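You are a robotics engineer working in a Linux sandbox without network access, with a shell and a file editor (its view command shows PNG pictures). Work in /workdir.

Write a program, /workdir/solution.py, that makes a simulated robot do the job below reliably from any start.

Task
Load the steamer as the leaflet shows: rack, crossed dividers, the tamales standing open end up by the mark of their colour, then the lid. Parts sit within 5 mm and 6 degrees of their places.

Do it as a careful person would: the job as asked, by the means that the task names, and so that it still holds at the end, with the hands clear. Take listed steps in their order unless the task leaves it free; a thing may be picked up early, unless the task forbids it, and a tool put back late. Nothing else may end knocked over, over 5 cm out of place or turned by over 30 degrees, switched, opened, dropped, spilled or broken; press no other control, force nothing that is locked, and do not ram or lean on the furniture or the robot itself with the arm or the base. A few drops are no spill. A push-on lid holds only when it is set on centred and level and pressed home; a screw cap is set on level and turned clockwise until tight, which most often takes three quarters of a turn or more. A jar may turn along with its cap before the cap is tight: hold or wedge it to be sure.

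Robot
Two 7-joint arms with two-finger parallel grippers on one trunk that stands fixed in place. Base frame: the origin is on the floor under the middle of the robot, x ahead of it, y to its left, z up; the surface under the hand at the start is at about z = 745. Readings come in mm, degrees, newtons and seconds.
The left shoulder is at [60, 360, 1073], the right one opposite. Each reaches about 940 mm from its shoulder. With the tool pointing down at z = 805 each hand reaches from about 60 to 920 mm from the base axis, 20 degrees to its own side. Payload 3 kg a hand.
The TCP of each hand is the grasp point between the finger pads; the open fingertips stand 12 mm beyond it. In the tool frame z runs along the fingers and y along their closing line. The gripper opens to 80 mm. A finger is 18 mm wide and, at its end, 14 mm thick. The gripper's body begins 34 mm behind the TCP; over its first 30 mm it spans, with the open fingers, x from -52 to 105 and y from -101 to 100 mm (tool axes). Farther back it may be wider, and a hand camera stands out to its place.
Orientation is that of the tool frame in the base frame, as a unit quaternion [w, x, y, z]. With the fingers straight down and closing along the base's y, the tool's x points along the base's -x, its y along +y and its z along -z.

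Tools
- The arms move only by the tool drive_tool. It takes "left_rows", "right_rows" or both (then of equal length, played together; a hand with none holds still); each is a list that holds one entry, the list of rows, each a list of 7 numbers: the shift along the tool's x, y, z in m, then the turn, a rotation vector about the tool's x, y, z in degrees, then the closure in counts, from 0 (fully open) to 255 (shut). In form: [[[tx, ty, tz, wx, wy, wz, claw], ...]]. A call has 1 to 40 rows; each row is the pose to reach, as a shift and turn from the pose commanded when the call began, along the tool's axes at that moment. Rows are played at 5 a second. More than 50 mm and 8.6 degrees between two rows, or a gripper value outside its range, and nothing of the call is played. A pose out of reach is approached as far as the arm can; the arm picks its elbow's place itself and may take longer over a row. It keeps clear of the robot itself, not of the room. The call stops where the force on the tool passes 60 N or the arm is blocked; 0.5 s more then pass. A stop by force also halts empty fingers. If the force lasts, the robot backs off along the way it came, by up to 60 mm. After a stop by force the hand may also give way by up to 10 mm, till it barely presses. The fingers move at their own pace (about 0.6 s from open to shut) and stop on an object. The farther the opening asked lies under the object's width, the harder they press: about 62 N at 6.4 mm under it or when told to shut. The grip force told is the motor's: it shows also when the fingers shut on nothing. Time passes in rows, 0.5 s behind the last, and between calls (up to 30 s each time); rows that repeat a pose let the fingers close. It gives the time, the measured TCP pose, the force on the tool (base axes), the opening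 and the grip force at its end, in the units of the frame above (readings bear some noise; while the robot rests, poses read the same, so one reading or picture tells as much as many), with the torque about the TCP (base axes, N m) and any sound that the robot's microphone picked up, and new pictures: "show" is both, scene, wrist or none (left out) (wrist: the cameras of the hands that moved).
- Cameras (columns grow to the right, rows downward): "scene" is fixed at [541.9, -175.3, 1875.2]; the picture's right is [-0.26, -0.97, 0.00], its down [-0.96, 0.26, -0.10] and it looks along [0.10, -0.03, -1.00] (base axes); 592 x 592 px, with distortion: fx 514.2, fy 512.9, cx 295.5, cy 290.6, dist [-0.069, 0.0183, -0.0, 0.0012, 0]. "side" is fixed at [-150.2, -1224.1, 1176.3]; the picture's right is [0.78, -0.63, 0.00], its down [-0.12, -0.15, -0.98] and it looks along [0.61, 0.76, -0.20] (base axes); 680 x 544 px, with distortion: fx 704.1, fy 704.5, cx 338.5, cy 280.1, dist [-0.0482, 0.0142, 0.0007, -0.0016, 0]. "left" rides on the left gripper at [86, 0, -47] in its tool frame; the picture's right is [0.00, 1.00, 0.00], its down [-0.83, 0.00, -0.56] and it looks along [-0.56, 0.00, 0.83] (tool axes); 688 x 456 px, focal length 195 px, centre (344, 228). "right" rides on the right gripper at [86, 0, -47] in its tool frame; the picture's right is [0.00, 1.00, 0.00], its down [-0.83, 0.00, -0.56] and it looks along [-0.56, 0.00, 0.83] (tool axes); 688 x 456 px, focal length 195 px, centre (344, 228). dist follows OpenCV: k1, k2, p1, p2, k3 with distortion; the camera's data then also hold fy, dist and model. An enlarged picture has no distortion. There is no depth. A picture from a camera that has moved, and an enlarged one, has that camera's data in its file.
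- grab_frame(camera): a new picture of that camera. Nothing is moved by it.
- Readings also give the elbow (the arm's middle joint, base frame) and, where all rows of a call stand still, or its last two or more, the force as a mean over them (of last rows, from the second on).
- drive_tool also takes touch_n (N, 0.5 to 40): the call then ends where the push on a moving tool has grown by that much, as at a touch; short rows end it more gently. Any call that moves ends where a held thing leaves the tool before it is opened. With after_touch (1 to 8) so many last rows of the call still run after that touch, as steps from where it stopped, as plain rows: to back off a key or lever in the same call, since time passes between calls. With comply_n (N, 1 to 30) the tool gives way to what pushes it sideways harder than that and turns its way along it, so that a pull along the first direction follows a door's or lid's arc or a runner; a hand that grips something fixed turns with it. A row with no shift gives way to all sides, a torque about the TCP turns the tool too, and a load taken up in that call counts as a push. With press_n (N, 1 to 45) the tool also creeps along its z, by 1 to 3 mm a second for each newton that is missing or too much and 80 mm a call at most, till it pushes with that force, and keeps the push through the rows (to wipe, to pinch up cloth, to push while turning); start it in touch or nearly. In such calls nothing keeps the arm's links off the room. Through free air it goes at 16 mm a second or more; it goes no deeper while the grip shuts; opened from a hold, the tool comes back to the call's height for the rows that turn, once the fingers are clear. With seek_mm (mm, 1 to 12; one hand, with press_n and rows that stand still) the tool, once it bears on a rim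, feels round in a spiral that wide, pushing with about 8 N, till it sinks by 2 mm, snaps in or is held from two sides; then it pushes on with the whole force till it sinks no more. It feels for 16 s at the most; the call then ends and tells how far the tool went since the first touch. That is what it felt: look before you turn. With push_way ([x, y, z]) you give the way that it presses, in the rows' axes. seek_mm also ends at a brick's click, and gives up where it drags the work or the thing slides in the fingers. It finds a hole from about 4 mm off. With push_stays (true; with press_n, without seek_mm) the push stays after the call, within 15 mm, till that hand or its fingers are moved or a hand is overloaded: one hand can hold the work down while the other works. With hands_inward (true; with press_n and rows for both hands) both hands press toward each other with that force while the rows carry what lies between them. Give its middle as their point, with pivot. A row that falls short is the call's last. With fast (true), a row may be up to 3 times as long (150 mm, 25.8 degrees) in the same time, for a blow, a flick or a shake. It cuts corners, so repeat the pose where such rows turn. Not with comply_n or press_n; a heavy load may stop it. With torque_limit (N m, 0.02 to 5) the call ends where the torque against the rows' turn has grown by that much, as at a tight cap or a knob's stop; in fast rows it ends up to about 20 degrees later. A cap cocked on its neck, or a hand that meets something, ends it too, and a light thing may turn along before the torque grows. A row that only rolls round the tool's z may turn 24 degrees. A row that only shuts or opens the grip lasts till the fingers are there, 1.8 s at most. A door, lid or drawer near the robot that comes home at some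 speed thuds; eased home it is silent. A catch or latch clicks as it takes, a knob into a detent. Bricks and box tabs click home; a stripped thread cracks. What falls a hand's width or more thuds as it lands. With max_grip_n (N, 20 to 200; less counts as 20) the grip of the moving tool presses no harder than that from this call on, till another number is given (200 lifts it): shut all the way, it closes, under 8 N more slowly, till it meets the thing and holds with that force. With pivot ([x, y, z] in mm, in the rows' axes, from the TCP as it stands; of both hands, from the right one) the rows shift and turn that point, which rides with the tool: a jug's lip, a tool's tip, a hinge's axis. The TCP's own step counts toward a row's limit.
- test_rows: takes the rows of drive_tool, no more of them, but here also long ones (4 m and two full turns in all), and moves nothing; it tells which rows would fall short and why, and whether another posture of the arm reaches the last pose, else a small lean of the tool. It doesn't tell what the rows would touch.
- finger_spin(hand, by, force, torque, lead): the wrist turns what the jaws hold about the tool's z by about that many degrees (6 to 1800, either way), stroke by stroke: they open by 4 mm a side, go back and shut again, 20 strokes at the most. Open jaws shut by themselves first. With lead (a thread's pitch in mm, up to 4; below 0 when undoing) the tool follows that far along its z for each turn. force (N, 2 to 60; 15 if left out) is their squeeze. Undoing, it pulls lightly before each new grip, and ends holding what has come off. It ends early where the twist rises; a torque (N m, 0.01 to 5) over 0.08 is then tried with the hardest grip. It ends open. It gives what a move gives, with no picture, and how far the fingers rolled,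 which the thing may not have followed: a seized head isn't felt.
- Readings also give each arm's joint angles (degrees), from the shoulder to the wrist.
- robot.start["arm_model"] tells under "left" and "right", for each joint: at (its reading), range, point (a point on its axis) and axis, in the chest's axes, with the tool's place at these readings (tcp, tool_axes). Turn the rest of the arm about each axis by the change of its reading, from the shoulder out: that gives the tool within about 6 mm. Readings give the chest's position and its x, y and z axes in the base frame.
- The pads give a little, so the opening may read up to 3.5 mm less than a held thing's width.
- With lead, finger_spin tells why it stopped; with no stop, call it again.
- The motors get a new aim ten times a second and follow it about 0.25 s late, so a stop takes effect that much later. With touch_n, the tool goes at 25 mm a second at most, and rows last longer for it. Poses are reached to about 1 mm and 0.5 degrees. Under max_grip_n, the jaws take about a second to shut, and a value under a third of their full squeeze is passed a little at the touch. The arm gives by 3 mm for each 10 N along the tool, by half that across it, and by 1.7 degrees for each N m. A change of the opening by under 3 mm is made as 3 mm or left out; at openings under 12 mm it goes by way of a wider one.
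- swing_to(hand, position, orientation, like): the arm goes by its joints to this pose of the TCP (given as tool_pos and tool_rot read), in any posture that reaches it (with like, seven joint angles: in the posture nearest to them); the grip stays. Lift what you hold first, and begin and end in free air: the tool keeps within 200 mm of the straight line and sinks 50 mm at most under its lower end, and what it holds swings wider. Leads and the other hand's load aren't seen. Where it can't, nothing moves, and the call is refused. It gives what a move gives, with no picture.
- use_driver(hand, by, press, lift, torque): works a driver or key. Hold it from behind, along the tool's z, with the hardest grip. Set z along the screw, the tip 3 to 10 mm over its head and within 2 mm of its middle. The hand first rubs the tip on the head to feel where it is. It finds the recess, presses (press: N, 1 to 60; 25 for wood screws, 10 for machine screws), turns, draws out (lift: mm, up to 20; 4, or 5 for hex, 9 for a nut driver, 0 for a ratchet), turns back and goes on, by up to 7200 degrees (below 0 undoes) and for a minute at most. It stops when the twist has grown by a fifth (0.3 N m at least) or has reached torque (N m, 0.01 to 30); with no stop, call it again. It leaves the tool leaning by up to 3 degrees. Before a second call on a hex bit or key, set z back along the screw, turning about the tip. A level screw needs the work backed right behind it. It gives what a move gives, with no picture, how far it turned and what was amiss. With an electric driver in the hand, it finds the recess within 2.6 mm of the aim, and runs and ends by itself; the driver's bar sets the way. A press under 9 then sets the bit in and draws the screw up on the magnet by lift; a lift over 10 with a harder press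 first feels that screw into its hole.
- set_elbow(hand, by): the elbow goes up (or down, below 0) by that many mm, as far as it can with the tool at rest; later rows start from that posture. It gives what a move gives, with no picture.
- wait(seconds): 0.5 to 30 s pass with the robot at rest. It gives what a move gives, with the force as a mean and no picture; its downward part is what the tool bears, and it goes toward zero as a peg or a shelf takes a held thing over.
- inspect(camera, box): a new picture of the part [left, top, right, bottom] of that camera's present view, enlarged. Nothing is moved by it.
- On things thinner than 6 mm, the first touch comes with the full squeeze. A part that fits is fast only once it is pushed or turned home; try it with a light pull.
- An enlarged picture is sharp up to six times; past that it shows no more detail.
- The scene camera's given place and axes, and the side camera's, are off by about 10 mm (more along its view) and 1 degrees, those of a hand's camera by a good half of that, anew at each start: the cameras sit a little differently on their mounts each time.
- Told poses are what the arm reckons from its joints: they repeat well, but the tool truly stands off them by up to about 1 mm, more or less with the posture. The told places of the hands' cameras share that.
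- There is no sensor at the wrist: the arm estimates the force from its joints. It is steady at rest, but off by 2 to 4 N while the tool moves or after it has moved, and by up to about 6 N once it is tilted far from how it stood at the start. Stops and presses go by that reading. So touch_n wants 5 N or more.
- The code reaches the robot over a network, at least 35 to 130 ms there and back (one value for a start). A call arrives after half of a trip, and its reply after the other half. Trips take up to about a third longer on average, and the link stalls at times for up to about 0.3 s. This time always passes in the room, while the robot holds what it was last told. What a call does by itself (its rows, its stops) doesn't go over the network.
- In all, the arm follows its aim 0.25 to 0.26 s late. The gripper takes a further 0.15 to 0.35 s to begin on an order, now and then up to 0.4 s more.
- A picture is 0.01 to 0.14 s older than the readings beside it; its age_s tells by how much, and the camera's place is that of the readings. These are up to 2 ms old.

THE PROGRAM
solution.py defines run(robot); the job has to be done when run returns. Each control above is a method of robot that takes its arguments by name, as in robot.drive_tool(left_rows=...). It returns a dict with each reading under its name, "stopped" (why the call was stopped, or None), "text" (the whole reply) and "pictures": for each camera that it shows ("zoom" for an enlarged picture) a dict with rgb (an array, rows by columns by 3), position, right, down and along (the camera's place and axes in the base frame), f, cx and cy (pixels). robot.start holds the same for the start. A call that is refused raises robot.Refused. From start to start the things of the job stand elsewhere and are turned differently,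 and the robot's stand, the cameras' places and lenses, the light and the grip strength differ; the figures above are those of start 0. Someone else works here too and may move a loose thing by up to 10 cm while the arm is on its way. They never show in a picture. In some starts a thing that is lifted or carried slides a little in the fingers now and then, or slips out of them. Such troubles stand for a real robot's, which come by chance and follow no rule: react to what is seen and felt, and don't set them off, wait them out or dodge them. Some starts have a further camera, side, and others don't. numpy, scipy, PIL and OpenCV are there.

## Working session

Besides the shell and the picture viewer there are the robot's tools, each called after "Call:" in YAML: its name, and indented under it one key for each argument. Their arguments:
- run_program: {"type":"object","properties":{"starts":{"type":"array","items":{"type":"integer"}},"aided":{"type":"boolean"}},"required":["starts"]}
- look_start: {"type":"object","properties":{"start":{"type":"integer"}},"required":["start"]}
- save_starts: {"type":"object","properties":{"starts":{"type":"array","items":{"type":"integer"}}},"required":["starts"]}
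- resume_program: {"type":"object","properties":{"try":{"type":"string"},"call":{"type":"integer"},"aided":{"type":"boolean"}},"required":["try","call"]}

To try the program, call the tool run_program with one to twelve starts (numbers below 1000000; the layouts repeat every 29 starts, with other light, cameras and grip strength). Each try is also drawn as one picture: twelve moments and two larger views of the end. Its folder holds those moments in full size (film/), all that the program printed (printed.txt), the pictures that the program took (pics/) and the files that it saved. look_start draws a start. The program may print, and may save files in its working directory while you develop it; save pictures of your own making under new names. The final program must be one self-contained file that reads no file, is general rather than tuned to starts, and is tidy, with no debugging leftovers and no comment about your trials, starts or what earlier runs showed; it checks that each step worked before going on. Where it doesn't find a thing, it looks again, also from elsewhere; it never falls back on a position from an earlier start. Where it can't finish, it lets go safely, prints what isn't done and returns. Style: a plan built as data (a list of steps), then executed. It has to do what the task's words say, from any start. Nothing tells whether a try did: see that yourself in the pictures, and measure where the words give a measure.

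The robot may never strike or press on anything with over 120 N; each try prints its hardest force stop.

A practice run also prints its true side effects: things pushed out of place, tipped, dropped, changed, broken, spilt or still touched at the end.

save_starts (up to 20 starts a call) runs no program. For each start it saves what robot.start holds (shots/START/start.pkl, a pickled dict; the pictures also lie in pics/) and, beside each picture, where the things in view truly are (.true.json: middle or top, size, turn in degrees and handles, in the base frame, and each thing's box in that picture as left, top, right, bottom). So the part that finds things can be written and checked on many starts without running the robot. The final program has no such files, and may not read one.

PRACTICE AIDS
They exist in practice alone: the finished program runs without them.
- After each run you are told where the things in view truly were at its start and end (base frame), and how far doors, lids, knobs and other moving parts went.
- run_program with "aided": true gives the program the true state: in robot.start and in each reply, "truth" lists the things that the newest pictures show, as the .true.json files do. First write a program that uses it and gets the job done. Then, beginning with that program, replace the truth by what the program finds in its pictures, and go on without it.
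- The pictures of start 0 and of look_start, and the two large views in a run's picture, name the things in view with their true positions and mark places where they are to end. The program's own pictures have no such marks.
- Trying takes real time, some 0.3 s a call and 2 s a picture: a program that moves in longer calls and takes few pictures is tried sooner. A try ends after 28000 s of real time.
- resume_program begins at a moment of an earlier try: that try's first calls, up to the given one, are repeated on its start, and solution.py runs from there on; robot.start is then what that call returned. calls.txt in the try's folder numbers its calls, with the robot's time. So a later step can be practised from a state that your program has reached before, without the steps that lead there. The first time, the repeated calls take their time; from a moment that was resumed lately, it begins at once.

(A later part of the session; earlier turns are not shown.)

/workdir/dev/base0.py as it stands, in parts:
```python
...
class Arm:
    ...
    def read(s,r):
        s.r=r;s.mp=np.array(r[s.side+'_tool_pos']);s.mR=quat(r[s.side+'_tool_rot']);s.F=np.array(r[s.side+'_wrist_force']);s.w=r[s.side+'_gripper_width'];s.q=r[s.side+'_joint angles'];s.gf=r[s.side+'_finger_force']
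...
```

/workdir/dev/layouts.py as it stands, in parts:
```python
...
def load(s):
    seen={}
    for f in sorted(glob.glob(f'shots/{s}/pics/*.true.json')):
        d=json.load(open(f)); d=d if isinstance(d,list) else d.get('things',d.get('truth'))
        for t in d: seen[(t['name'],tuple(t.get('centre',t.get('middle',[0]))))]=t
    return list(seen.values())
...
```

View /workdir/v/a.png

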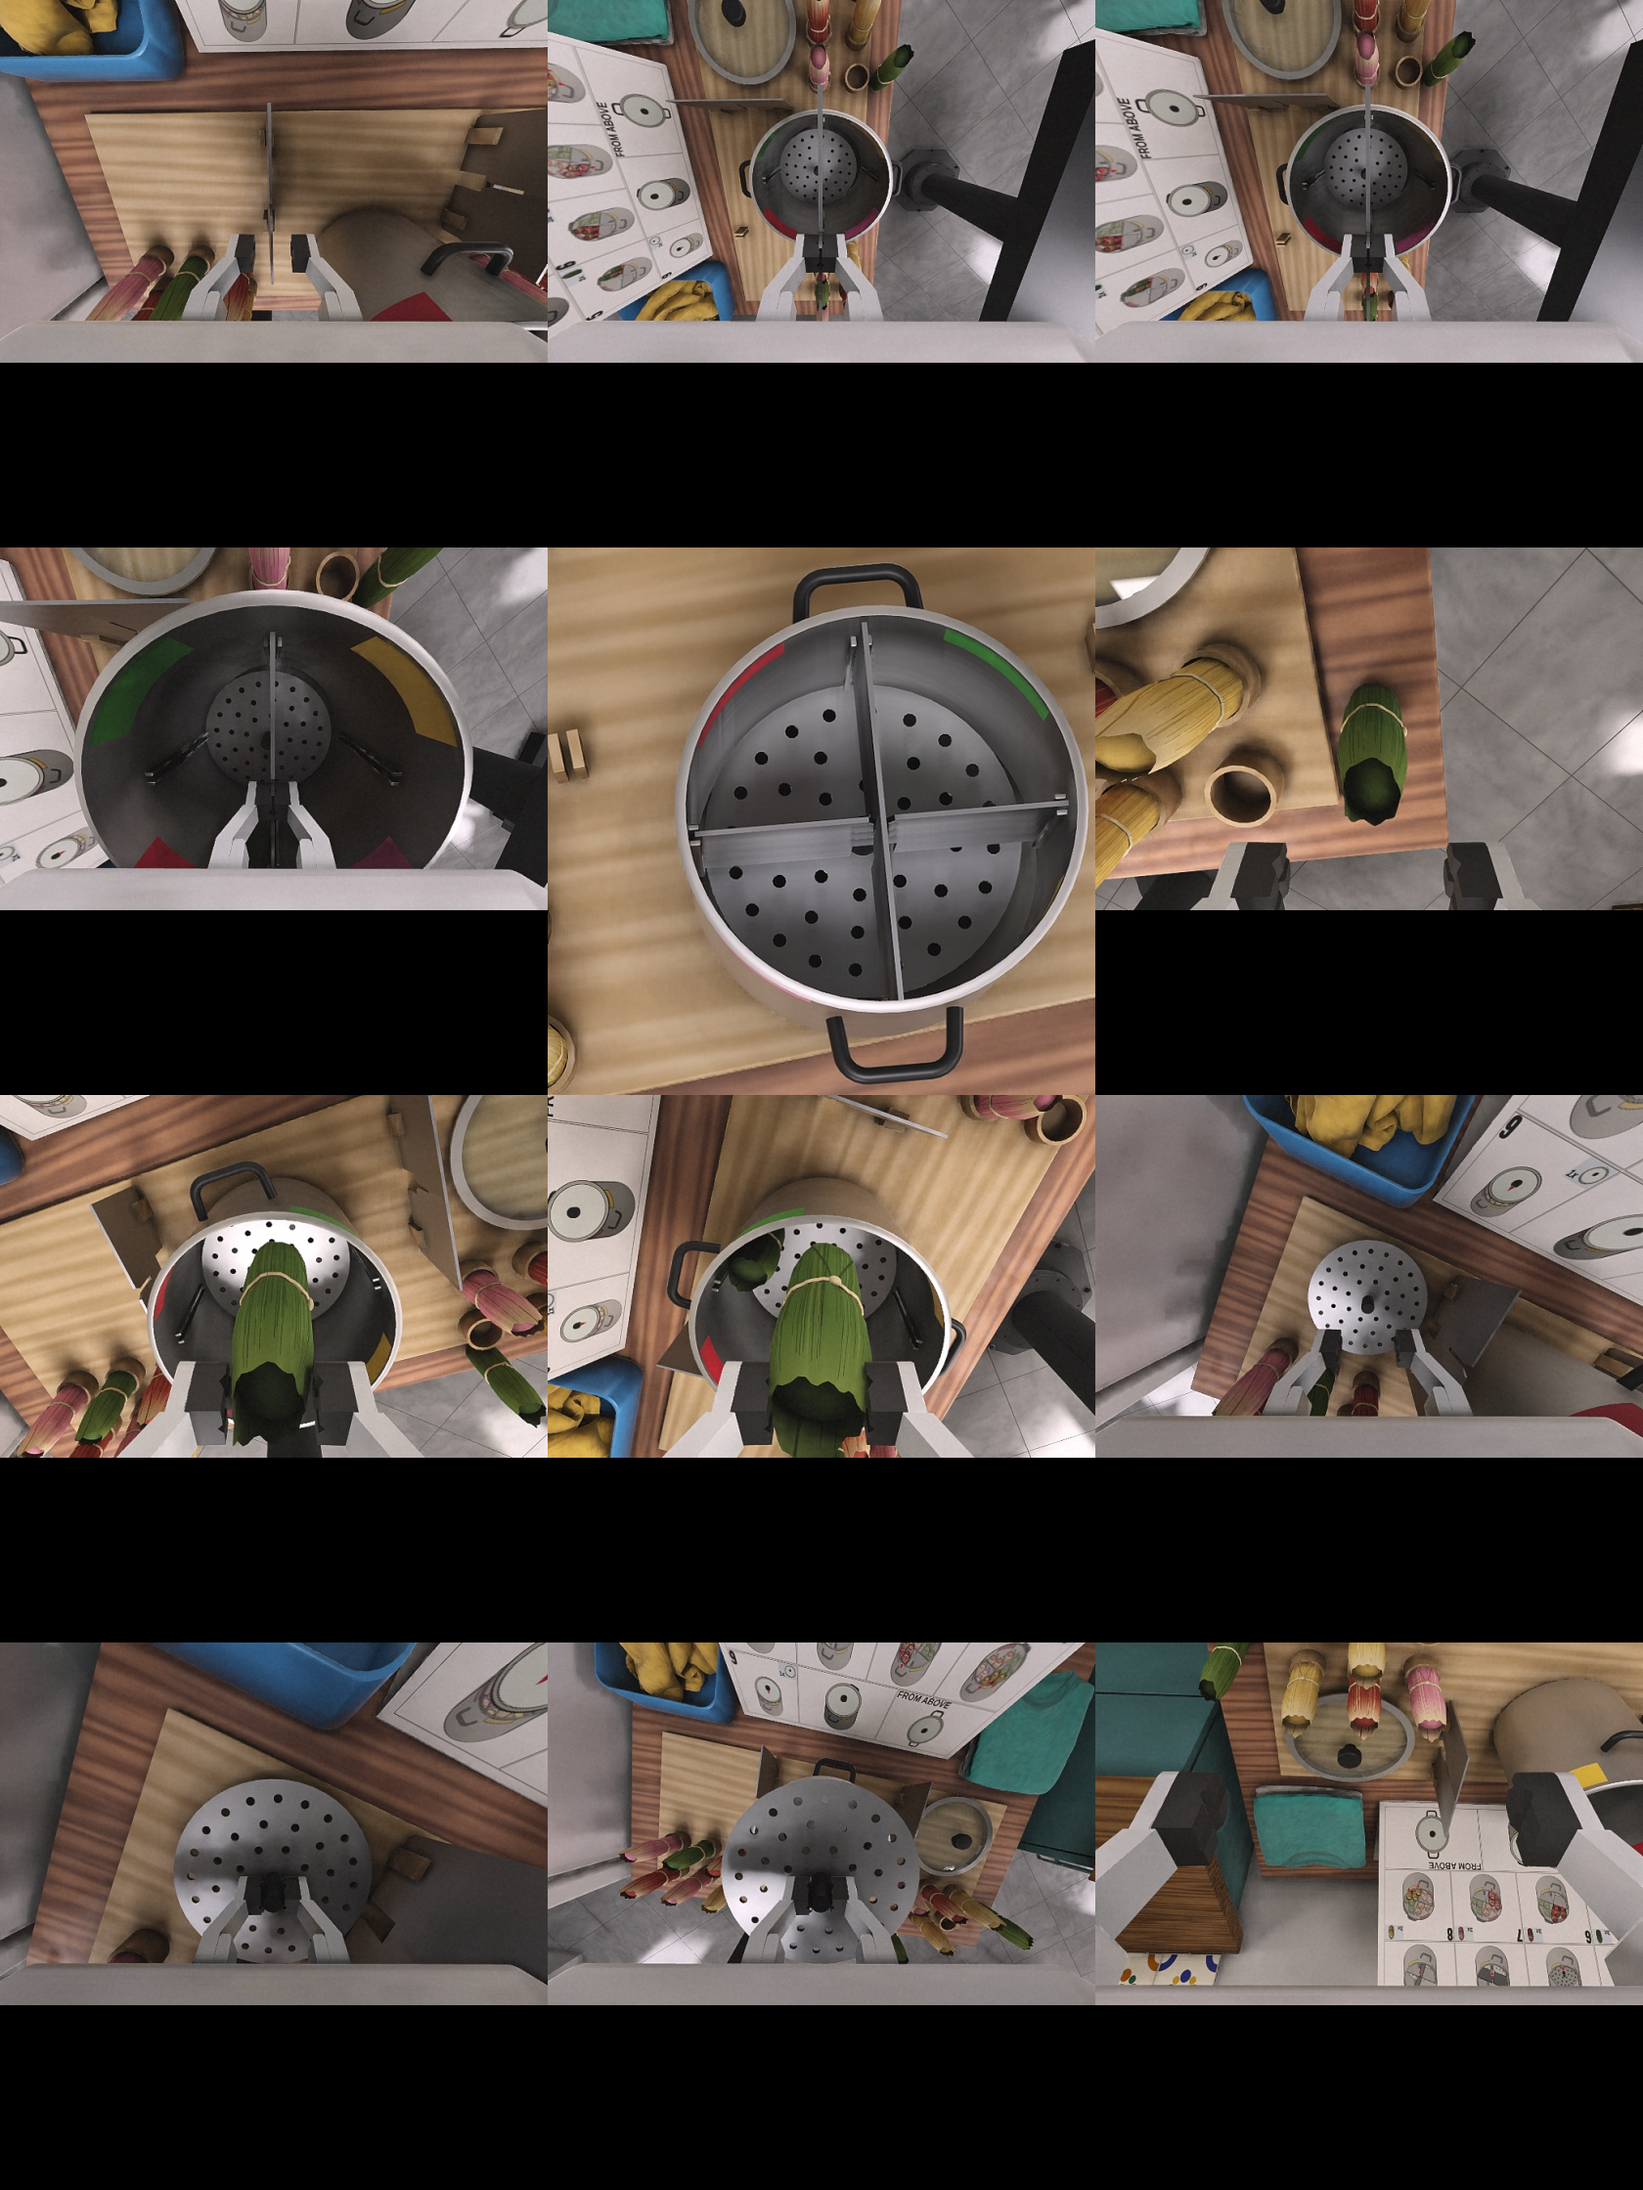

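```bash
cd /workdir; cat > src/00_header.py <<'E'
"""Load the tamal steamer: rack, crossed dividers, twelve tamales and the lid.

The plan is a list of steps (make_plan). Each step looks at its thing, chooses
an arm and a grasp that keep clear of everything else, carries the thing, and
looks again to see that it sits where it should.
"""
from collections import namedtuple

import cv2
import numpy as np
from numpy.linalg import inv, norm
from scipy.optimize import least_squares
from scipy.spatial.transform import Rotation


class Setback(Exception):
    """Something did not go as planned: look again and try anew."""


class GiveUp(Exception):
    """The step cannot be done."""
E
cat > src/10_geometry.py <<'E'


# ---------------------------------------------------------------------------
# Poses (4 x 4 matrices) and shapes, in mm and degrees
# ---------------------------------------------------------------------------

UP = np.array([0.0, 0.0, 1.0])


def shift(x=0.0, y=0.0, z=0.0):
    pose = np.eye(4)
    pose[:3, 3] = x, y, z
    return pose


def turn(x=0.0, y=0.0, z=0.0):
    """The turn by a rotation vector."""
    pose = np.eye(4)
    pose[:3, :3] = cv2.Rodrigues(np.radians([x, y, z]))[0]
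    return pose


def turn_of(pose):
    return Rotation.from_matrix(pose[:3, :3]).as_rotvec(degrees=True)


def place_of(poses):
    return poses[..., :3, 3]


def lean_of(poses):
    """The angle between a pose's z axis and the vertical."""
    return np.degrees(np.arccos(np.clip(poses[..., 2, 2], -1, 1)))


def heading(vector):
    return np.degrees(np.arctan2(vector[1], vector[0]))


def raised(poses, by):
    return shift(z=by) @ poses


def moved_to(pose, place):
    return shift(*(np.asarray(place) - place_of(pose))) @ pose


def gap(pose, other):
    return norm(place_of(pose) - place_of(other), axis=-1)


def apply(pose, points):
    return np.asarray(points) @ pose[:3, :3].T + pose[:3, 3]


def dot(vectors, others):
    return np.sum(vectors * others, axis=-1)


def unit(vectors):
    return vectors / np.maximum(norm(vectors, axis=-1, keepdims=True), 1e-9)


def wrapped(angle, middle=0.0):
    return (angle - middle + 180) % 360 - 180 + middle


def grid(*axes):
    """All combinations of the values given, one in a row."""
    return np.stack(np.meshgrid(*axes, indexing="ij"), -1).reshape(-1, len(axes)).astype(float)


def ring(radius, z, angles):
    """Points on level circles about the z axis."""
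    angles = np.radians(angles)
    return np.stack(np.broadcast_arrays(radius * np.cos(angles), radius * np.sin(angles), z), -1)


def tool_pose(place, yaw, tilt=0.0):
    """Fingers down, then tilted about their closing line; above 0 the camera's side rises."""
    return shift(*place) @ turn(z=yaw) @ turn(y=180 + tilt)


def signed_distance(beyond):
    return norm(np.maximum(beyond, 0), axis=-1) + np.minimum(beyond.max(-1), 0)


def box(xs, ys, zs):
    """A solid, as the function that tells how far points are from it."""
    low, high = np.transpose([xs, ys, zs])
    return lambda points: signed_distance(np.maximum(low - points, points - high))


def cylinder(radius, zs, bore=-np.inf):
    def distance(points):
        flat = np.stack([np.hypot(points[:, 0], points[:, 1]), points[:, 2]], -1)
        return signed_distance(np.maximum((bore, zs[0]) - flat, flat - (radius, zs[1])))
    return distance
E
cat > src/20_things.py <<'E'


# ---------------------------------------------------------------------------
# The things. Their proportions are given here; their scale is measured.
# A thing's frame has its origin in the middle of its foot, with z upward.
# ---------------------------------------------------------------------------

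FINGERTIP = 12.0

Grasp = namedtuple("Grasp", "hold width cost")  # hold: the tool's pose in the thing's frame


class Thing:
    height = radius = 0.0
    solids = ()
    spins = np.arange(0, 360, 10)  # turns about its axis that leave it the same
    squeeze = 200                  # N at the most
    falls = (0.0,)                 # heights over its place at which it may be let go
    fall_cost = 0.0                # for each mm

    def __init__(self, name, pose, scale):
        self.name, self.pose, self.scale = name, pose, scale
        self.seat = None           # its pose in the pot's frame, once it is in

    def distance(self, points):
        own = apply(inv(self.pose), points) / self.scale
        return self.scale * np.min([solid(own) for solid in self.solids], axis=0)

    def middle(self, pose):
        return apply(pose, [0, 0, self.scale * self.height / 2])

    def from_above(self, depth, tilt, x=0.0):
        """The hold whose pads cover the top of the thing to this depth."""
        pinch = tool_pose((x, 0, self.scale * self.height - depth / 2), 0, tilt)
        return pinch @ shift(z=depth / 2 * np.cos(np.radians(tilt)) - FINGERTIP)


class Pot(Thing):
    """Its handles lie along x."""
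    height, radius = 150.0, 118.0
    solids = (cylinder(85.5, (0, 150), bore=82),
              box((82, 118), (-29, 29), (0, 116)), box((-118, -82), (-29, 29), (0, 116)))
    marks = {"green": -45, "red": 45, "pink": 135, "yellow": 225}
    floor, shelf = 3.5, 29.5       # heights of its floor and of the rack's plate on it


class Rack(Thing):
    height, radius = 52.0, 75.0
    solids = (cylinder(75, (0, 26)), cylinder(7.5, (0, 52)))
    falls, fall_cost = np.arange(50, 90, 2.0), 0.25  # the hand is wider than the pot

    def grasps(self, pose):
        return [Grasp(self.from_above(13, tilt), 14 * self.scale, 0) for tilt in range(0, 42, 3)]


class Divider(Thing):
    """It stands along x."""
    height, radius = 93.0, 81.0
    solids = (box((-81, 81), (-1.2, 1.2), (0, 93)),)
    spins = (0, 180)
    falls, fall_cost = (1.0, 3.0, 5.0, 8.0, 12.0, 16.0, 22.0), 0.2

    def grasps(self, pose):
        return [Grasp(self.from_above(13, tilt, x), 2.0, abs(x) / 12)
                for tilt in range(0, 40, 4) for x in (-42, -32, -22, -13, 13, 22)]


class Lid(Thing):
    height, radius = 42.0, 88.0
    solids = (cylinder(88, (0, 14)), cylinder(55, (0, 24)), cylinder(16, (0, 42)))

    def grasps(self, pose):
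        return [Grasp(self.from_above(13, tilt), 30 * self.scale, 0) for tilt in range(0, 36, 4)]


class Tamal(Thing):
    height, radius = 103.0, 16.5
    solids = (cylinder(16.5, (0, 78)), cylinder(14, (0, 91)), cylinder(12.5, (0, 103)))
    squeeze = 20
    falls, fall_cost = (1.5, 3.0, 4.5, 6.0, 8.0, 10.0, 13.0), 0.6

    def __init__(self, colour, pose, scale):
        super().__init__(colour + " tamal", pose, scale)
        self.colour = colour

    def grasps(self, pose):
        if lean_of(pose) < 12:
            return [Grasp(self.from_above(11, tilt), 24.3 * self.scale, 0)
                    for tilt in sorted(range(-25, 40, 5), key=abs)]
        return [Grasp(tool_pose((0, 0, 56 * self.scale), 0, side * tilt) @ shift(z=-3),
                      31 * self.scale, 0) for tilt in range(40, 100, 8) for side in (-1, 1)]


class Bench:
    """The work place. Its frame lies on the board between the dividers' stands, x ahead."""
    board = ((-222, 90), (-369, 369), (-9.5, 0))
    table = ((-272, 400), (-433, 433), (-800, -9.5))
    cups = grid((-197, -130), (-311, -244, -177, 177, 244, 311), (0,))
    stands = grid((-55, 55), (-133, 133), (0,))
    furniture = (box(*table),
                 box((-282, 600), (457, 1200), (-800, 1200)),    # fridge
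                 box((-340, 600), (490, 1200), (-800, 1200)),    # its handles
                 box((-90, 600), (-1200, -437), (-800, 175)),    # counter
                 box((108, 400), (170, 440), (-10, 140)),        # tub
                 box((140, 400), (-260, 260), (-10, 100)),       # leaflet
                 box((190, 400), (-260, 260), (-10, 400)),
                 box((105, 400), (-433, -180), (-10, 60)))       # cloth

    def __init__(self, pose, scale):
        self.pose, self.scale = pose, scale
        self.things = []

    def named(self, name):
        return [thing for thing in self.things if thing.name == name]

    @property
    def pot(self):
        return self.named("pot")[0]

    def at(self, x, y, z=0.0):
        return self.pose @ shift(*self.scale * np.array([x, y, z]))

    def level(self, height):
        return self.pose[2, 3] + self.scale * height

    def distance(self, points, near, without=()):
        """How far points are from all that is solid; exact up to `near`."""
        own = apply(inv(self.pose), points)
        found = np.min([solid(own) for solid in self.furniture], axis=0)
        low = own[:, 2] < 35 + near
        on_board = own[low] / self.scale
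        cup, stand = cylinder(23, (0, 22)), box((-12, 12), (-10, 10), (0, 32))
        fixtures = ([box(*self.board)(on_board)] + [cup(on_board - at) for at in self.cups]
                    + [stand(on_board - at) for at in self.stands])
        found[low] = np.minimum(found[low], self.scale * np.min(fixtures, axis=0))
        for thing in self.things:
            if thing not in without:
                extent = self.scale * np.hypot(thing.radius, thing.height / 2)
                close = norm(points - thing.middle(thing.pose), axis=-1) < extent + near
                found[close] = np.minimum(found[close], thing.distance(points[close]))
        return found
E
cat > src/30_planner.py <<'E'


# ---------------------------------------------------------------------------
# Choosing arms, grasps and ways. "Room" is a distance from an obstacle or a
# joint's limit, in units of the least that is safe: 1 or more will do.
# ---------------------------------------------------------------------------

SHOULDERS = {"left": np.array([60.0, 360.0, 1073.0]), "right": np.array([60.0, -360.0, 1073.0])}
UPPER_ARM, FOREARM, FOREARM_KINK, WRIST_OFFSET, HAND_LENGTH = 326.6, 392.8, 12.1, 88.0, 207.0
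ROLL_MIDDLE, ROLL_RANGE = -45.0, 164.0
AMPLE_ROOM = 5.0
APPROACH_PLAY, RELEASE_PLAY = 16.0, 6.0  # how much wider than the thing the fingers open

Posture = namedtuple("Posture", "room roll balls")
Move = namedtuple("Move", "cost side grasp pick target")


def hand_balls(opening):
    """Balls that cover the hand: x, y, z in the tool's frame, radius and safe distance."""
    def balls(xs, ys, z, radius=0, safe=3):
        return grid(xs, ys, [z], [radius], [safe])

    parts = []
    for z, thickness, count in ((12, 14.5, 6), (3, 14.5, 2), (-6, 14.5, 2), (-12, 18.3, 2),
                                (-18, 22, 2), (-24, 26, 2)):
        across = opening / 2 + np.linspace(0, thickness, count)
        parts.append(balls(np.linspace(-9, 9, count + 1), np.r_[across, -across], z, safe=1.3))
    for z, half, count in ((-34, 19, 27), (-45, 24, 27), (-70, 29, 9), (-100, 31, 3)):
        parts.append(balls((-half, half), np.linspace(-103, 103, count), z))
    parts += [balls([0], np.linspace(-103, 103, 11), -34), balls((-9, 9), (-103, 103), -34),
              balls((-40, -46, -52), np.linspace(-20, 20, 6), -47), balls([-52], (-20, 0, 20), -84),
              balls([93], [0], -65.5, 20, 4), balls((45, 65), [0], -80, 16, 4),
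              balls([0], [0], -130, 48, 6), balls([0], [0], -185, 50, 6),
              balls([0], [0], -240, 52, 6)]
    return np.concatenate(parts)


def posture(side, tools):
    """How the arm stands, elbow up, at each of the tool's poses."""
    shoulder, along = SHOULDERS[side], tools[:, :3, 2]
    back = place_of(tools) - HAND_LENGTH * along
    forearm = unit(unit(back - shoulder) - 0.3 * UP)
    for _ in range(4):
        out = unit(forearm - along * dot(forearm, along)[:, None])
        wrist = back - WRIST_OFFSET * out
        span, line = norm(wrist - shoulder, axis=-1), unit(wrist - shoulder)
        over = unit(UP - line * line[:, 2:])
        cosine = (FOREARM ** 2 + span ** 2 - UPPER_ARM ** 2) / (2 * FOREARM * span)
        dip = np.arccos(np.clip(cosine, -1, 1))[:, None] + np.radians(FOREARM_KINK)
        forearm = line * np.cos(dip) - over * np.sin(dip)
    hinge, x_axis = np.cross(out, along), tools[:, :3, 0]
    twist = np.degrees(np.arccos(np.clip(dot(hinge, np.cross(over, line)), -1, 1)))
    bend = np.degrees(np.arccos(np.clip(dot(forearm, along), -1, 1)))
    roll = wrapped(heading([-dot(out, x_axis), dot(hinge, x_axis)]), ROLL_MIDDLE)
    room = np.min([(UPPER_ARM + FOREARM - span) / 8, (span - 230) / 20, (120 - twist) / 15,
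                   (bend - 9) / 4, (ROLL_RANGE - abs(roll - ROLL_MIDDLE)) / 7], axis=0)
    links = ((wrist, 56), (wrist + 80 * hinge, 50), (wrist + 70 * hinge - 100 * forearm, 42),
             (wrist - 200 * forearm, 62), (wrist - 300 * forearm, 66))
    balls = np.stack([np.c_[at, np.tile([radius, 10], (len(at), 1))] for at, radius in links], 1)
    return Posture(room, roll, balls)


def room_at(bench, side, tools, opening, without=()):
    """The room of arm and hand at each of the tool's poses."""
    room, _, arm = posture(side, tools)
    hand = hand_balls(opening)
    reached = np.flatnonzero(room > 0.5)
    for first in range(0, len(reached), 200):
        some = reached[first:first + 200]
        balls = np.concatenate([np.tile(hand, (len(some), 1, 1)), arm[some]], axis=1)
        balls[:, :len(hand), :3] = (hand[:, :3] @ tools[some, :3, :3].transpose(0, 2, 1)
                                    + place_of(tools[some])[:, None])
        points, radius, safe = np.split(balls.reshape(-1, 5), [3, 4], axis=1)
        free = bench.distance(points, (radius + AMPLE_ROOM * safe)[:, 0], without)[:, None] - radius
        room[some] = np.minimum(room[some], (free / safe).reshape(len(some), -1).min(axis=1))
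    return np.minimum(room, AMPLE_ROOM)


def best_holds(bench, side, thing, poses, hold, opening, clear_level):
    """For each pose of the thing: the cost and the tool's pose of the best way to hold it so.

    The arm also has to reach the height at which the thing's foot is at clear_level.
    """
    spins = np.array([turn(z=angle) for angle in thing.spins])
    tools = (poses[:, None] @ spins @ hold).reshape(-1, 4, 4)
    lifted = tools.copy()
    lifted[:, 2, 3] += np.repeat(np.maximum(clear_level - poses[:, 2, 3], 0), len(spins))
    room = np.where(abs(tools[:, 2, 1]) < 0.3, posture(side, lifted).room, 0)
    fit = room >= 1
    room[fit] = np.minimum(room[fit], room_at(bench, side, tools[fit], opening, [thing]))
    costs = ((180 - lean_of(tools)) / 30) ** 2 + 20 * tools[:, 2, 1] ** 2
    costs = np.where(room >= 1, costs + 6 / np.maximum(room, 1) ** 2, np.inf)
    best = costs.reshape(len(poses), -1).argmin(axis=1) + len(spins) * np.arange(len(poses))
    return costs[best], tools[best]


def best_release(bench, side, thing, targets, grasp):
    """The cost, the target and the tool's pose of the best way to set a held thing down."""
    options = [(cost + thing.fall_cost * fall, pose, raised(pose, fall))
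               for pose, cost, falls in targets for fall in falls]
    extra, poses, released = map(np.array, zip(*options))
    costs, tools = best_holds(bench, side, thing, released, grasp.hold,
                              grasp.width + RELEASE_PLAY, bench.level(Pot.height + 10))
    best = np.argmin(costs + extra)
    return costs[best] + extra[best], poses[best], tools[best]


def best_moves(bench, thing, poses, targets):
    """For each pose of the thing, the best move from there to one of the targets."""
    moves = [Move(np.inf, None, None, None, None)] * len(poses)
    for side in SHOULDERS if targets and len(poses) else ():
        for grasp in thing.grasps(poses[0]):
            costs, picks = best_holds(bench, side, thing, np.array(poses), grasp.hold,
                                      grasp.width + APPROACH_PLAY, bench.level(Tamal.height + 10))
            if any(costs + grasp.cost < [move.cost for move in moves]):
                onward, target, _ = best_release(bench, side, thing, targets, grasp)
                moves = [Move(cost, side, grasp, pick, target) if cost < move.cost else move
                         for move, cost, pick in zip(moves, costs + grasp.cost + onward, picks)]
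    return moves


def free_spots(bench, tamal, lying):
    """Poses in which a tamal may be set down on the bare board."""
    spots = [bench.at(x, y) for x, y in grid(range(-195, 30, 35), range(-300, 301, 30))]
    length = tamal.scale * tamal.height
    if lying:
        flat = shift(z=tamal.scale * tamal.radius) @ turn(y=90) @ shift(z=-length / 2)
        spots = [spot @ turn(z=yaw) @ flat for spot in spots[::2] for yaw in range(0, 360, 20)]
    axes = np.array([apply(spot, np.outer(np.linspace(0, length, 6), UP)) for spot in spots])
    axes[..., 2] = bench.level(24)
    free = bench.distance(axes.reshape(-1, 3), 60, [tamal], board=False).reshape(len(spots), -1)
    return [spot for spot, least in zip(spots, free.min(axis=1)) if least > 30]


def next_move(bench, thing, place):
    """The move to the thing's place, or, where none does it, to a spot for a new grasp."""
    targets = [(place, 0.0, thing.falls)]
    move = best_moves(bench, thing, [thing.pose], targets)[0]
    for lying in (False, True) if isinstance(thing, Tamal) else ():
        if move.cost == np.inf:
            spots = free_spots(bench, thing, lying)
            onward = best_moves(bench, thing, spots, targets)
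            targets = [(spot, then.cost, thing.falls[:1])
                       for spot, then in zip(spots, onward) if then.cost < np.inf]
            move = best_moves(bench, thing, [thing.pose], targets)[0]
    return move


def between(side, start, goal, shares):
    """The tool's poses on a straight way, turning the way round that the wrist allows."""
    ends = []
    for pose, roll in zip((start, goal), posture(side, np.array([start, goal])).roll):
        swing = unit(np.cross(-UP, pose[:3, 2])) * (180 - lean_of(pose))
        yaw = heading(-(turn(*-swing) @ pose)[:3, 0])
        yaw = wrapped(yaw, heading(place_of(pose) - SHOULDERS[side]) - roll)
        ends.append(np.r_[place_of(pose), swing, yaw])
    mixed = ends[0] + np.outer(shares, ends[1] - ends[0])
    return np.array([shift(*m[:3]) @ turn(*m[3:6]) @ tool_pose((0, 0, 0), m[6]) for m in mixed])


def way_up(side, pose, level):
    """Poses that lead straight up to a level, but last toward the shoulder if reach ends."""
    top = raised(pose, max(level - pose[2, 3], 0))
    inward = unit((SHOULDERS[side] - place_of(top)) * [1, 1, 0])
    tops = np.array([shift(*inward * by) @ top for by in range(0, 61, 6)])
    first = np.argmax(posture(side, tops).room >= 0.9)
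    if first == 0:
        return [top]
    return [raised(pose, max(level - 65 - pose[2, 3], 0)), tops[first]]


def way_across(bench, side, start, goal, opening, without):
    """Poses that lead from start to goal, drawn toward the open front where room is short."""
    front = place_of(bench.at(-290, 170 if side == "left" else -100, 300))
    ways = []
    for share in (0, 0.15, 0.3, 0.5, 0.75, 1):
        corners = [start] + [shift(*share * (front - place_of(pose))) @ pose
                             for pose in (start, goal) if share] + [goal]
        poses = np.concatenate([between(side, a, b, np.linspace(0, 1, 20))
                                for a, b in zip(corners, corners[1:])])
        room = room_at(bench, side, poses, opening, without)
        if room.min() >= 0.9 * min(room[0], room[-1], 2.5):
            return corners[1:]
        ways.append((room.min(), corners[1:]))
    room, way = max(ways, key=lambda option: option[0])
    if room < 0.5:
        raise Setback("the arm has no free way")
    return way
E
python3 - <<'E'
import re
p='/workdir/src/20_things.py';s=open(p).read()
s=s.replace("def distance(self, points, near, without=()):","def distance(self, points, near, without=(), board=True):")
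s=s.replace("""        fixtures = ([box(*self.board)(on_board)] + [cup(on_board - at) for at in self.cups]
                    + [stand(on_board - at) for at in self.stands])
""","""        fixtures = [cup(on_board - at) for at in self.cups]
        fixtures += [stand(on_board - at) for at in self.stands]
        fixtures += [box(*self.board)(on_board)] if board else []
""")
open(p,'w').write(s)
E
cat > dev/truthworld.py <<'E'


def true_pose(t, bench):
    c = np.array(t['centre'], float); h = t['size'][2] if t['tilt'] < 12 else max(t['size'])
    if 'tamal' in t['name']: h = 103 * bench.scale
    yaw = t['yaw'] + (90 if 'pot' in t['name'] else 0)
    if 'tamal' in t['name'] and t['tilt'] > 12:
        return moved_to(bench.pose, c) @ turn(x=-t['tilt']) @ shift(z=-h / 2)
    return shift(*c) @ turn(z=yaw) @ shift(z=-h / 2)


def true_bench(T):
    D = sorted([t for t in T if 'divider' in t['name']], key=lambda t: t['name'])
    lo, up = [np.array(t['centre']) for t in D]
    O = (lo + up) / 2; k = np.mean([D[0]['size'][0] / 162] + [max(t['size']) / 233.3 for t in T if 'pot' in t['name']])
    O[2] = np.mean([t['centre'][2] - k * h / 2 for t in T for n, h in (('pot', 150), ('rack', 52), ('divider', 93)) if n in t['name']] + [D[0]['foot_top_z'][0]])
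    b = Bench(shift(*O) @ turn(z=heading(lo - up) - 90), k)
    for t in T:
        n = t['name'].replace('steamer ', '')
        b.things.append(Tamal(n.split()[0], true_pose(t, b), k) if 'tamal' in n else {'pot': Pot, 'rack': Rack}.get(n, Divider)(n, true_pose(t, b), k))
    b.things.append(Lid('lid', b.at(-2, -272), k))
    return b
E
cat > dev/lib.py <<'E'
import glob,sys
sys.path.insert(0,'/workdir/dev')
for _f in sorted(glob.glob('/workdir/src/*.py'))+['/workdir/dev/truthworld.py']: exec(compile(open(_f).read(),_f,'exec'))
import pickle,time
np.set_printoptions(precision=2,suppress=True,linewidth=200)
E
cat > dev/plan_all.py <<'E'
from lib import *
import layouts
def one(s):
    b=true_bench(layouts.load(s));k=b.scale;t0=time.time()
    b.pot.pose=moved_to(b.pot.pose,place_of(b.at(-130,0)))
    steps=[('rack',shift(z=3.5*k)),('lower divider',shift(z=29.5*k)@turn(z=90)),('upper divider',shift(z=29.5*k))]
    for c,a in Pot.marks.items():
        for x,y in((20.3,60.5),(60.5,20.3),(26,26)): steps.append((c+' tamal',turn(z=a-45)@shift(x*k,y*k,29.5*k)))
    steps.append(('lid',shift(z=145*k)))
    out=[]
    for n,seat in steps:
        place=b.pot.pose@seat
        c=[t for t in b.named(n) if t.seat is None]
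        t=min(c,key=lambda t:best_moves(b,t,[t.pose],[(place,0,t.falls)])[0].cost) if len(c)>1 else c[0]
        for i in range(4):
            m=next_move(b,t,place)
            if m.cost==np.inf: out.append(n[0]+':FAIL');break
            fin=np.allclose(m.target,place)
            _,_,tool=best_release(b,m.side,t,[(m.target,0,t.falls)],m.grasp)
            out.append(f"{n[0]}{m.side[0].upper()}{180-lean_of(m.pick):.0f}"+(f"f{(tool@inv(m.grasp.hold))[2,3]-place[2,3]:.0f}c{m.cost:.0f}" if fin else f"->{180-lean_of(tool):.0f}{apply(inv(b.pose),t.middle(m.target)).round().astype(int)}c{m.cost:.0f}"))
            t.pose=m.target
            if fin:break
        t.pose=place;t.seat=seat
    return f'{s} {time.time()-t0:.0f}s '+' '.join(out)
if __name__=='__main__':
    from multiprocessing import Pool
    for r in Pool(2).imap(one,[int(a) for a in sys.argv[1:]] or range(29)): print(r,flush=True)
E
OMP_NUM_THREADS=1 OPENBLAS_NUM_THREADS=1 timeout 570 python3 dev/plan_all.py 0 1 5 14 24 22 12 18
```

```text
0 49s rR33f84c28 lR4f5c4 uR0f1c3 gR5f4c5 gR5f4c5 gR0f4c4 rR5f4c5 rR5f13c10 rR0f4c4 pR5f4c5 pR5f13c10 pR0f4c4 yR5f13c10 yR5f13c10 yR0f4c4 lR4f0c1
1 46s rL33f84c27 l:FAIL uR0f1c3 gR5f4c5 gR5f4c5 gR10f6c5 rR5f4c5 rR5f13c10 rR10f6c5 pR5f4c5 pR5f13c10 p:FAIL yR5f13c10 yR5f13c10 yR10f6c5 lR4f0c1
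5 41s rL33f86c28 l:FAIL uR0f1c4 gR5f4c5 gR5f4c5 gR15f6c6 rR5f4c5 rR0f13c12 rR15f6c5 pR5f4c5 pR5f13c10 pL35f10c13 yR5f13c10 yR5f13c10 yR0f4c4 lR4f0c1
14 46s rL30f88c30 l:FAIL uR0f3c4 gR5f4c4 gR5f4c4 gR10f4c5 rR5f4c4 rR0f13c11 rR10f4c5 pR5f4c4 pR5f13c10 pR25f2c5 yR5f13c10 yR5f13c10 yR0f4c4 lR8f0c1
24 59s rL9f72c20 l:FAIL uR0f1c3 gR5f4c5 gR5f4c5 gR10f6c5 rR5f4c5 rR5f13c10 rR10f6c5 pR5f4c5 pL5f13c10 p:FAIL yR5f13c10 yR5f13c10 yR0f4c4 lR4f0c1
22 55s rR21f80c23 lR4f5c4 uR0f1c3 gR5f4c5 gR5f4c5 gR0f5c4 rR5f4c5 rR5f13c10 rR0f5c4 pR5f4c5 pR5f13c10 pR5f4c5 yR5f13c10 yR5f13c10 yR0f5c4 lR4f0c1
12 55s rL0f72c19 lL0f3c4 uR8f3c6 gR5f4c5 gR5f4c4 gL0f3c4 rL5f4c4 rR0->0[-200  123   53]c12 rL0f13c11 rL15f6c6 pR5f4c4 pL5f13c10 pL30f8c12 yL5f13c10 yR5f13c10 yR0f4c4 lR8f0c1
18 56s rL3f76c21 l:FAIL uR4f5c6 gR0f3c4 gR0f3c4 gR25f2c5 rL0f3c4 r:FAIL rR25f2c5 pR0f3c4 pL5f13c10 pL42->72[-207 -127   55]c18 pR10f4c4 yR5f13c10 yL5f13c10 yR25f2c5 lR12f0c1
```

```bash
cd /workdir; python3 - <<'E'
p='/workdir/src/20_things.py';s=open(p).read()
s=s.replace("falls, fall_cost = np.arange(50, 90, 2.0), 0.25 ","falls, fall_cost = np.arange(54, 92, 1.5), 1.0 ")
s=s.replace("self.from_above(13, tilt), 14 * self.scale","self.from_above(9, tilt), 14 * self.scale")
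s=s.replace("""            return [Grasp(self.from_above(11, tilt), 24.3 * self.scale, 0)
""","""            return [Grasp(self.from_above(10, tilt), 24 * self.scale, 0)
""").replace("(1.5, 3.0, 4.5, 6.0, 8.0, 10.0, 13.0), 0.6","(2.0, 3.5, 5.0, 7.0, 9.5, 12.0, 14.0, 17.0), 0.5")
open(p,'w').write(s)
p='/workdir/src/30_planner.py';s=open(p).read()
s=s.replace("grid(range(-195, 30, 35), range(-300, 301, 30))","grid(range(-195, 30, 27), range(-300, 301, 20))")
s=s.replace("spots[::2]","spots[::3]")
s=s.replace('''def between(side''','''def loading_spot(bench):
    """Where the pot is within reach and lets the hand get at the dividers beside it."""
    pot, start = bench.pot, bench.pot.pose
    options = []
    for x, y in grid((-135, -150, -165), (-30, -15, 0, 15, 30)):
        goal = place_of(bench.at(x, y))
        way = np.linspace(place_of(start), goal, 6)[1:] + [0, 0, 60]
        if bench.distance(way, 130, [pot], flat=False).min() > 98 * pot.scale:
            pot.pose = moved_to(start, goal)
            parts = [(bench.named(name)[0], seat) for name, seat in pot.part_seats().items()]
            cost = sum(best_moves(bench, part, [part.pose],
                                  [(pot.pose @ seat, 0.0, part.falls)])[0].cost
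                       for part, seat in parts if isinstance(part, Divider))
            options.append((cost + (-135 - x) / 12 + (y / 20) ** 2, pot.pose))
    pot.pose = start
    return min(options, key=lambda option: option[0], default=(np.inf, start))[1]


def between(side''')
s=s.replace("board=False","flat=False")
open(p,'w').write(s)
p='/workdir/src/20_things.py';s=open(p).read()
s=s.replace("""    furniture = (box(*table),
                 box((-282""","""    furniture = (box((-282""")
s=s.replace('''without=(), board=True):
        """How far points are from all that is solid; exact up to `near`."""''','''without=(), flat=True):
        """How far points are from all solids (flat: board and table too); exact up to `near`."""''')
s=s.replace("[box(*self.board)(on_board)] if board else []","[box(*top)(on_board) for top in (self.board, self.table) if flat]")
s=s.replace('''    floor, shelf = 3.5, 29.5       # heights of its floor and of the rack's plate on it
''','''    shelf = 29.5                   # the height of the rack's plate in it

    def part_seats(self):
        heights_and_turns = {"rack": (3.5, 0), "lower divider": (self.shelf, 90),
                             "upper divider": (self.shelf, 0), "lid": (143, 0)}
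        return {name: shift(z=self.scale * z) @ turn(z=yaw)
                for name, (z, yaw) in heights_and_turns.items()}

    def tamal_seats(self, colour):
        """The three seats by a mark: two at the wall, then the inner one."""
        seats = self.scale * np.array([(20.5, 60.5, self.shelf), (60.5, 20.5, self.shelf),
                                       (25.8, 25.8, self.shelf)])
        return [turn(z=self.marks[colour] - 45) @ shift(*seat) for seat in seats]
''')
open(p,'w').write(s)
p='/workdir/dev/plan_all.py';s=open(p).read()
s=s.replace("b.pot.pose=moved_to(b.pot.pose,place_of(b.at(-130,0)))","b.pot.pose=loading_spot(b)").replace("    out=[]","    out=[str((apply(inv(b.pose),place_of(b.pot.pose))[:2]/k).round())]")
s=s.replace("            out.append(f\"{n[0]}{m","            if 'tamal' not in n or m.cost>11 or not fin: out.append(f\"{n[0]}{m")
open(p,'w').write(s)
E
OMP_NUM_THREADS=1 OPENBLAS_NUM_THREADS=1 timeout 578 python3 dev/plan_all.py 1 24 5 14 18 28 15 27 16 7
```

```text
1 62s [-150.  -15.] rL30f76c85 lR20f12c7 uR0f1c3 p:FAIL lR4f0c1
24 75s [-150.  -15.] rL6f64c68 lR20f12c7 uR0f1c3 p:FAIL lR4f0c1
5 55s [-165.  -15.] rL33f80c87 lR24f12c8 uR0f3c4 pL35f10c11 lR4f0c1
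14 56s [-150.  -15.] rL30f81c91 lR20f12c7 uR0f5c4 lR8f0c1
18 62s [-150.    0.] rL3f69c73 lR32f22c12 uR16f12c5 pL49->80[-92 106  55]c19 lR12f0c1
28 77s [-135.  -15.] rL9f66c70 lR12f8c5 uR0f1c3 pL35->12[-33 241  17]c16 pL42->48[-33 281  52]c10 lR0f0c0
15 48s [-150.  -15.] rL27f78c85 lR24f16c9 uR12f8c4 pL35f14c13 lR8f0c1
27 51s [-135.  -15.] rL27f81c89 lR20f12c8 uR0f3c4 lR4f0c1
16 72s [-150.  -15.] rL15f70c76 lR20f12c6 uR0f1c4 pL40->2[-61 266  17]c16 pL42->48[-61  82  53]c11 lR4f0c1
7 52s [-135.    0.] rL6f70c74 lL8f8c7 uR4f5c5 lR8f0c1
```

```bash
cd /workdir; cat > dev/dbg_lean.py <<'E'
from lib import *
import layouts
for s in (1,24):
    b=true_bench(layouts.load(s));k=b.scale
    b.pot.pose=moved_to(b.pot.pose,place_of(b.at(-150,-15)))
    t=[t for t in b.things if lean_of(t.pose)>20][0]
    b.things=[x for x in b.things if x is t or x.name in('pot','lid','yellow tamal')]
    print(s,apply(inv(b.pose),place_of(t.pose)),place_of(t.pose))
    for side in SHOULDERS:
      for h in (35,45,56):
        o=[]
        for th in [sg*a for sg in(1,-1) for a in range(56,130,8)]:
            hold=tool_pose((0,0,h*k),0,th)@shift(z=-3)
            tools=t.pose@np.array([turn(z=a) for a in t.spins])@hold
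            tools=tools[(abs(tools[:,2,1])<.5)&(tools[:,2,2]<-.3)]
            r=room_at(b,side,tools,47,[t]);i=r.argmax()
            if r[i]>0.6:o.append(f'{th}:{r[i]:.1f}/{tools[i,2,1]:.1f}/{posture(side,raised(tools[i:i+1],110)).room[0]:.1f}')
        print(side,h,*o)
E
python3 dev/dbg_lean.py
```

```text
1 [-131.41  369.89    1.44] [760.44 179.84 757.86]Traceback (most recent call last):
  File "/workdir/dev/dbg_lean.py", line 16, in <module>
    r=room_at(b,side,tools,47,[t]);i=r.argmax()
                                     ~~~~~~~~^^
ValueError: attempt to get argmax of an empty sequence
```

```bash
cd /workdir; sed -i 's/^            r=room_at/            if not len(tools):continue\n            r=room_at/' dev/dbg_lean.py; python3 dev/dbg_lean.py; python3 - <<'E'
import cv2,numpy as np
ims=[cv2.imread(f'/workdir/runs/011_start{s}/left1.png')[40:330,300:620] for s in (1,24,28,18)]
cv2.imwrite('/workdir/v/a.png',cv2.resize(np.hstack(ims),None,fx=1.3,fy=1.3,interpolation=cv2.INTER_CUBIC))
E
```

```text
1 [-131.41  369.89    1.44] [760.44 179.84 757.86]
left 35
left 45 96:2.4/0.0/5.2
left 56 104:3.0/0.0/4.8 112:3.0/0.0/4.4
right 35
right 45
right 56
24 [-58.84 361.56   2.79] [770.71 252.13 764.13]
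left 35 104:3.1/0.0/5.5 112:4.8/0.0/5.1 120:1.4/0.0/4.7 -96:2.1/0.2/4.0
left 45 104:0.8/0.0/5.4 112:4.8/0.0/5.0 120:2.8/0.0/4.6 -96:1.3/0.2/4.3
left 56 112:2.3/0.0/5.0 120:4.3/0.0/4.6 128:1.0/0.0/4.2
right 35
right 45
right 56[ WARN:0@0.012] global loadsave.cpp:275 findDecoder imread_('/workdir/runs/011_start24/left1.png'): can't open/read file: check file path/integrity
Traceback (most recent call last):
  File "<stdin>", line 2, in <module>
TypeError: 'NoneType' object is not subscriptable
```

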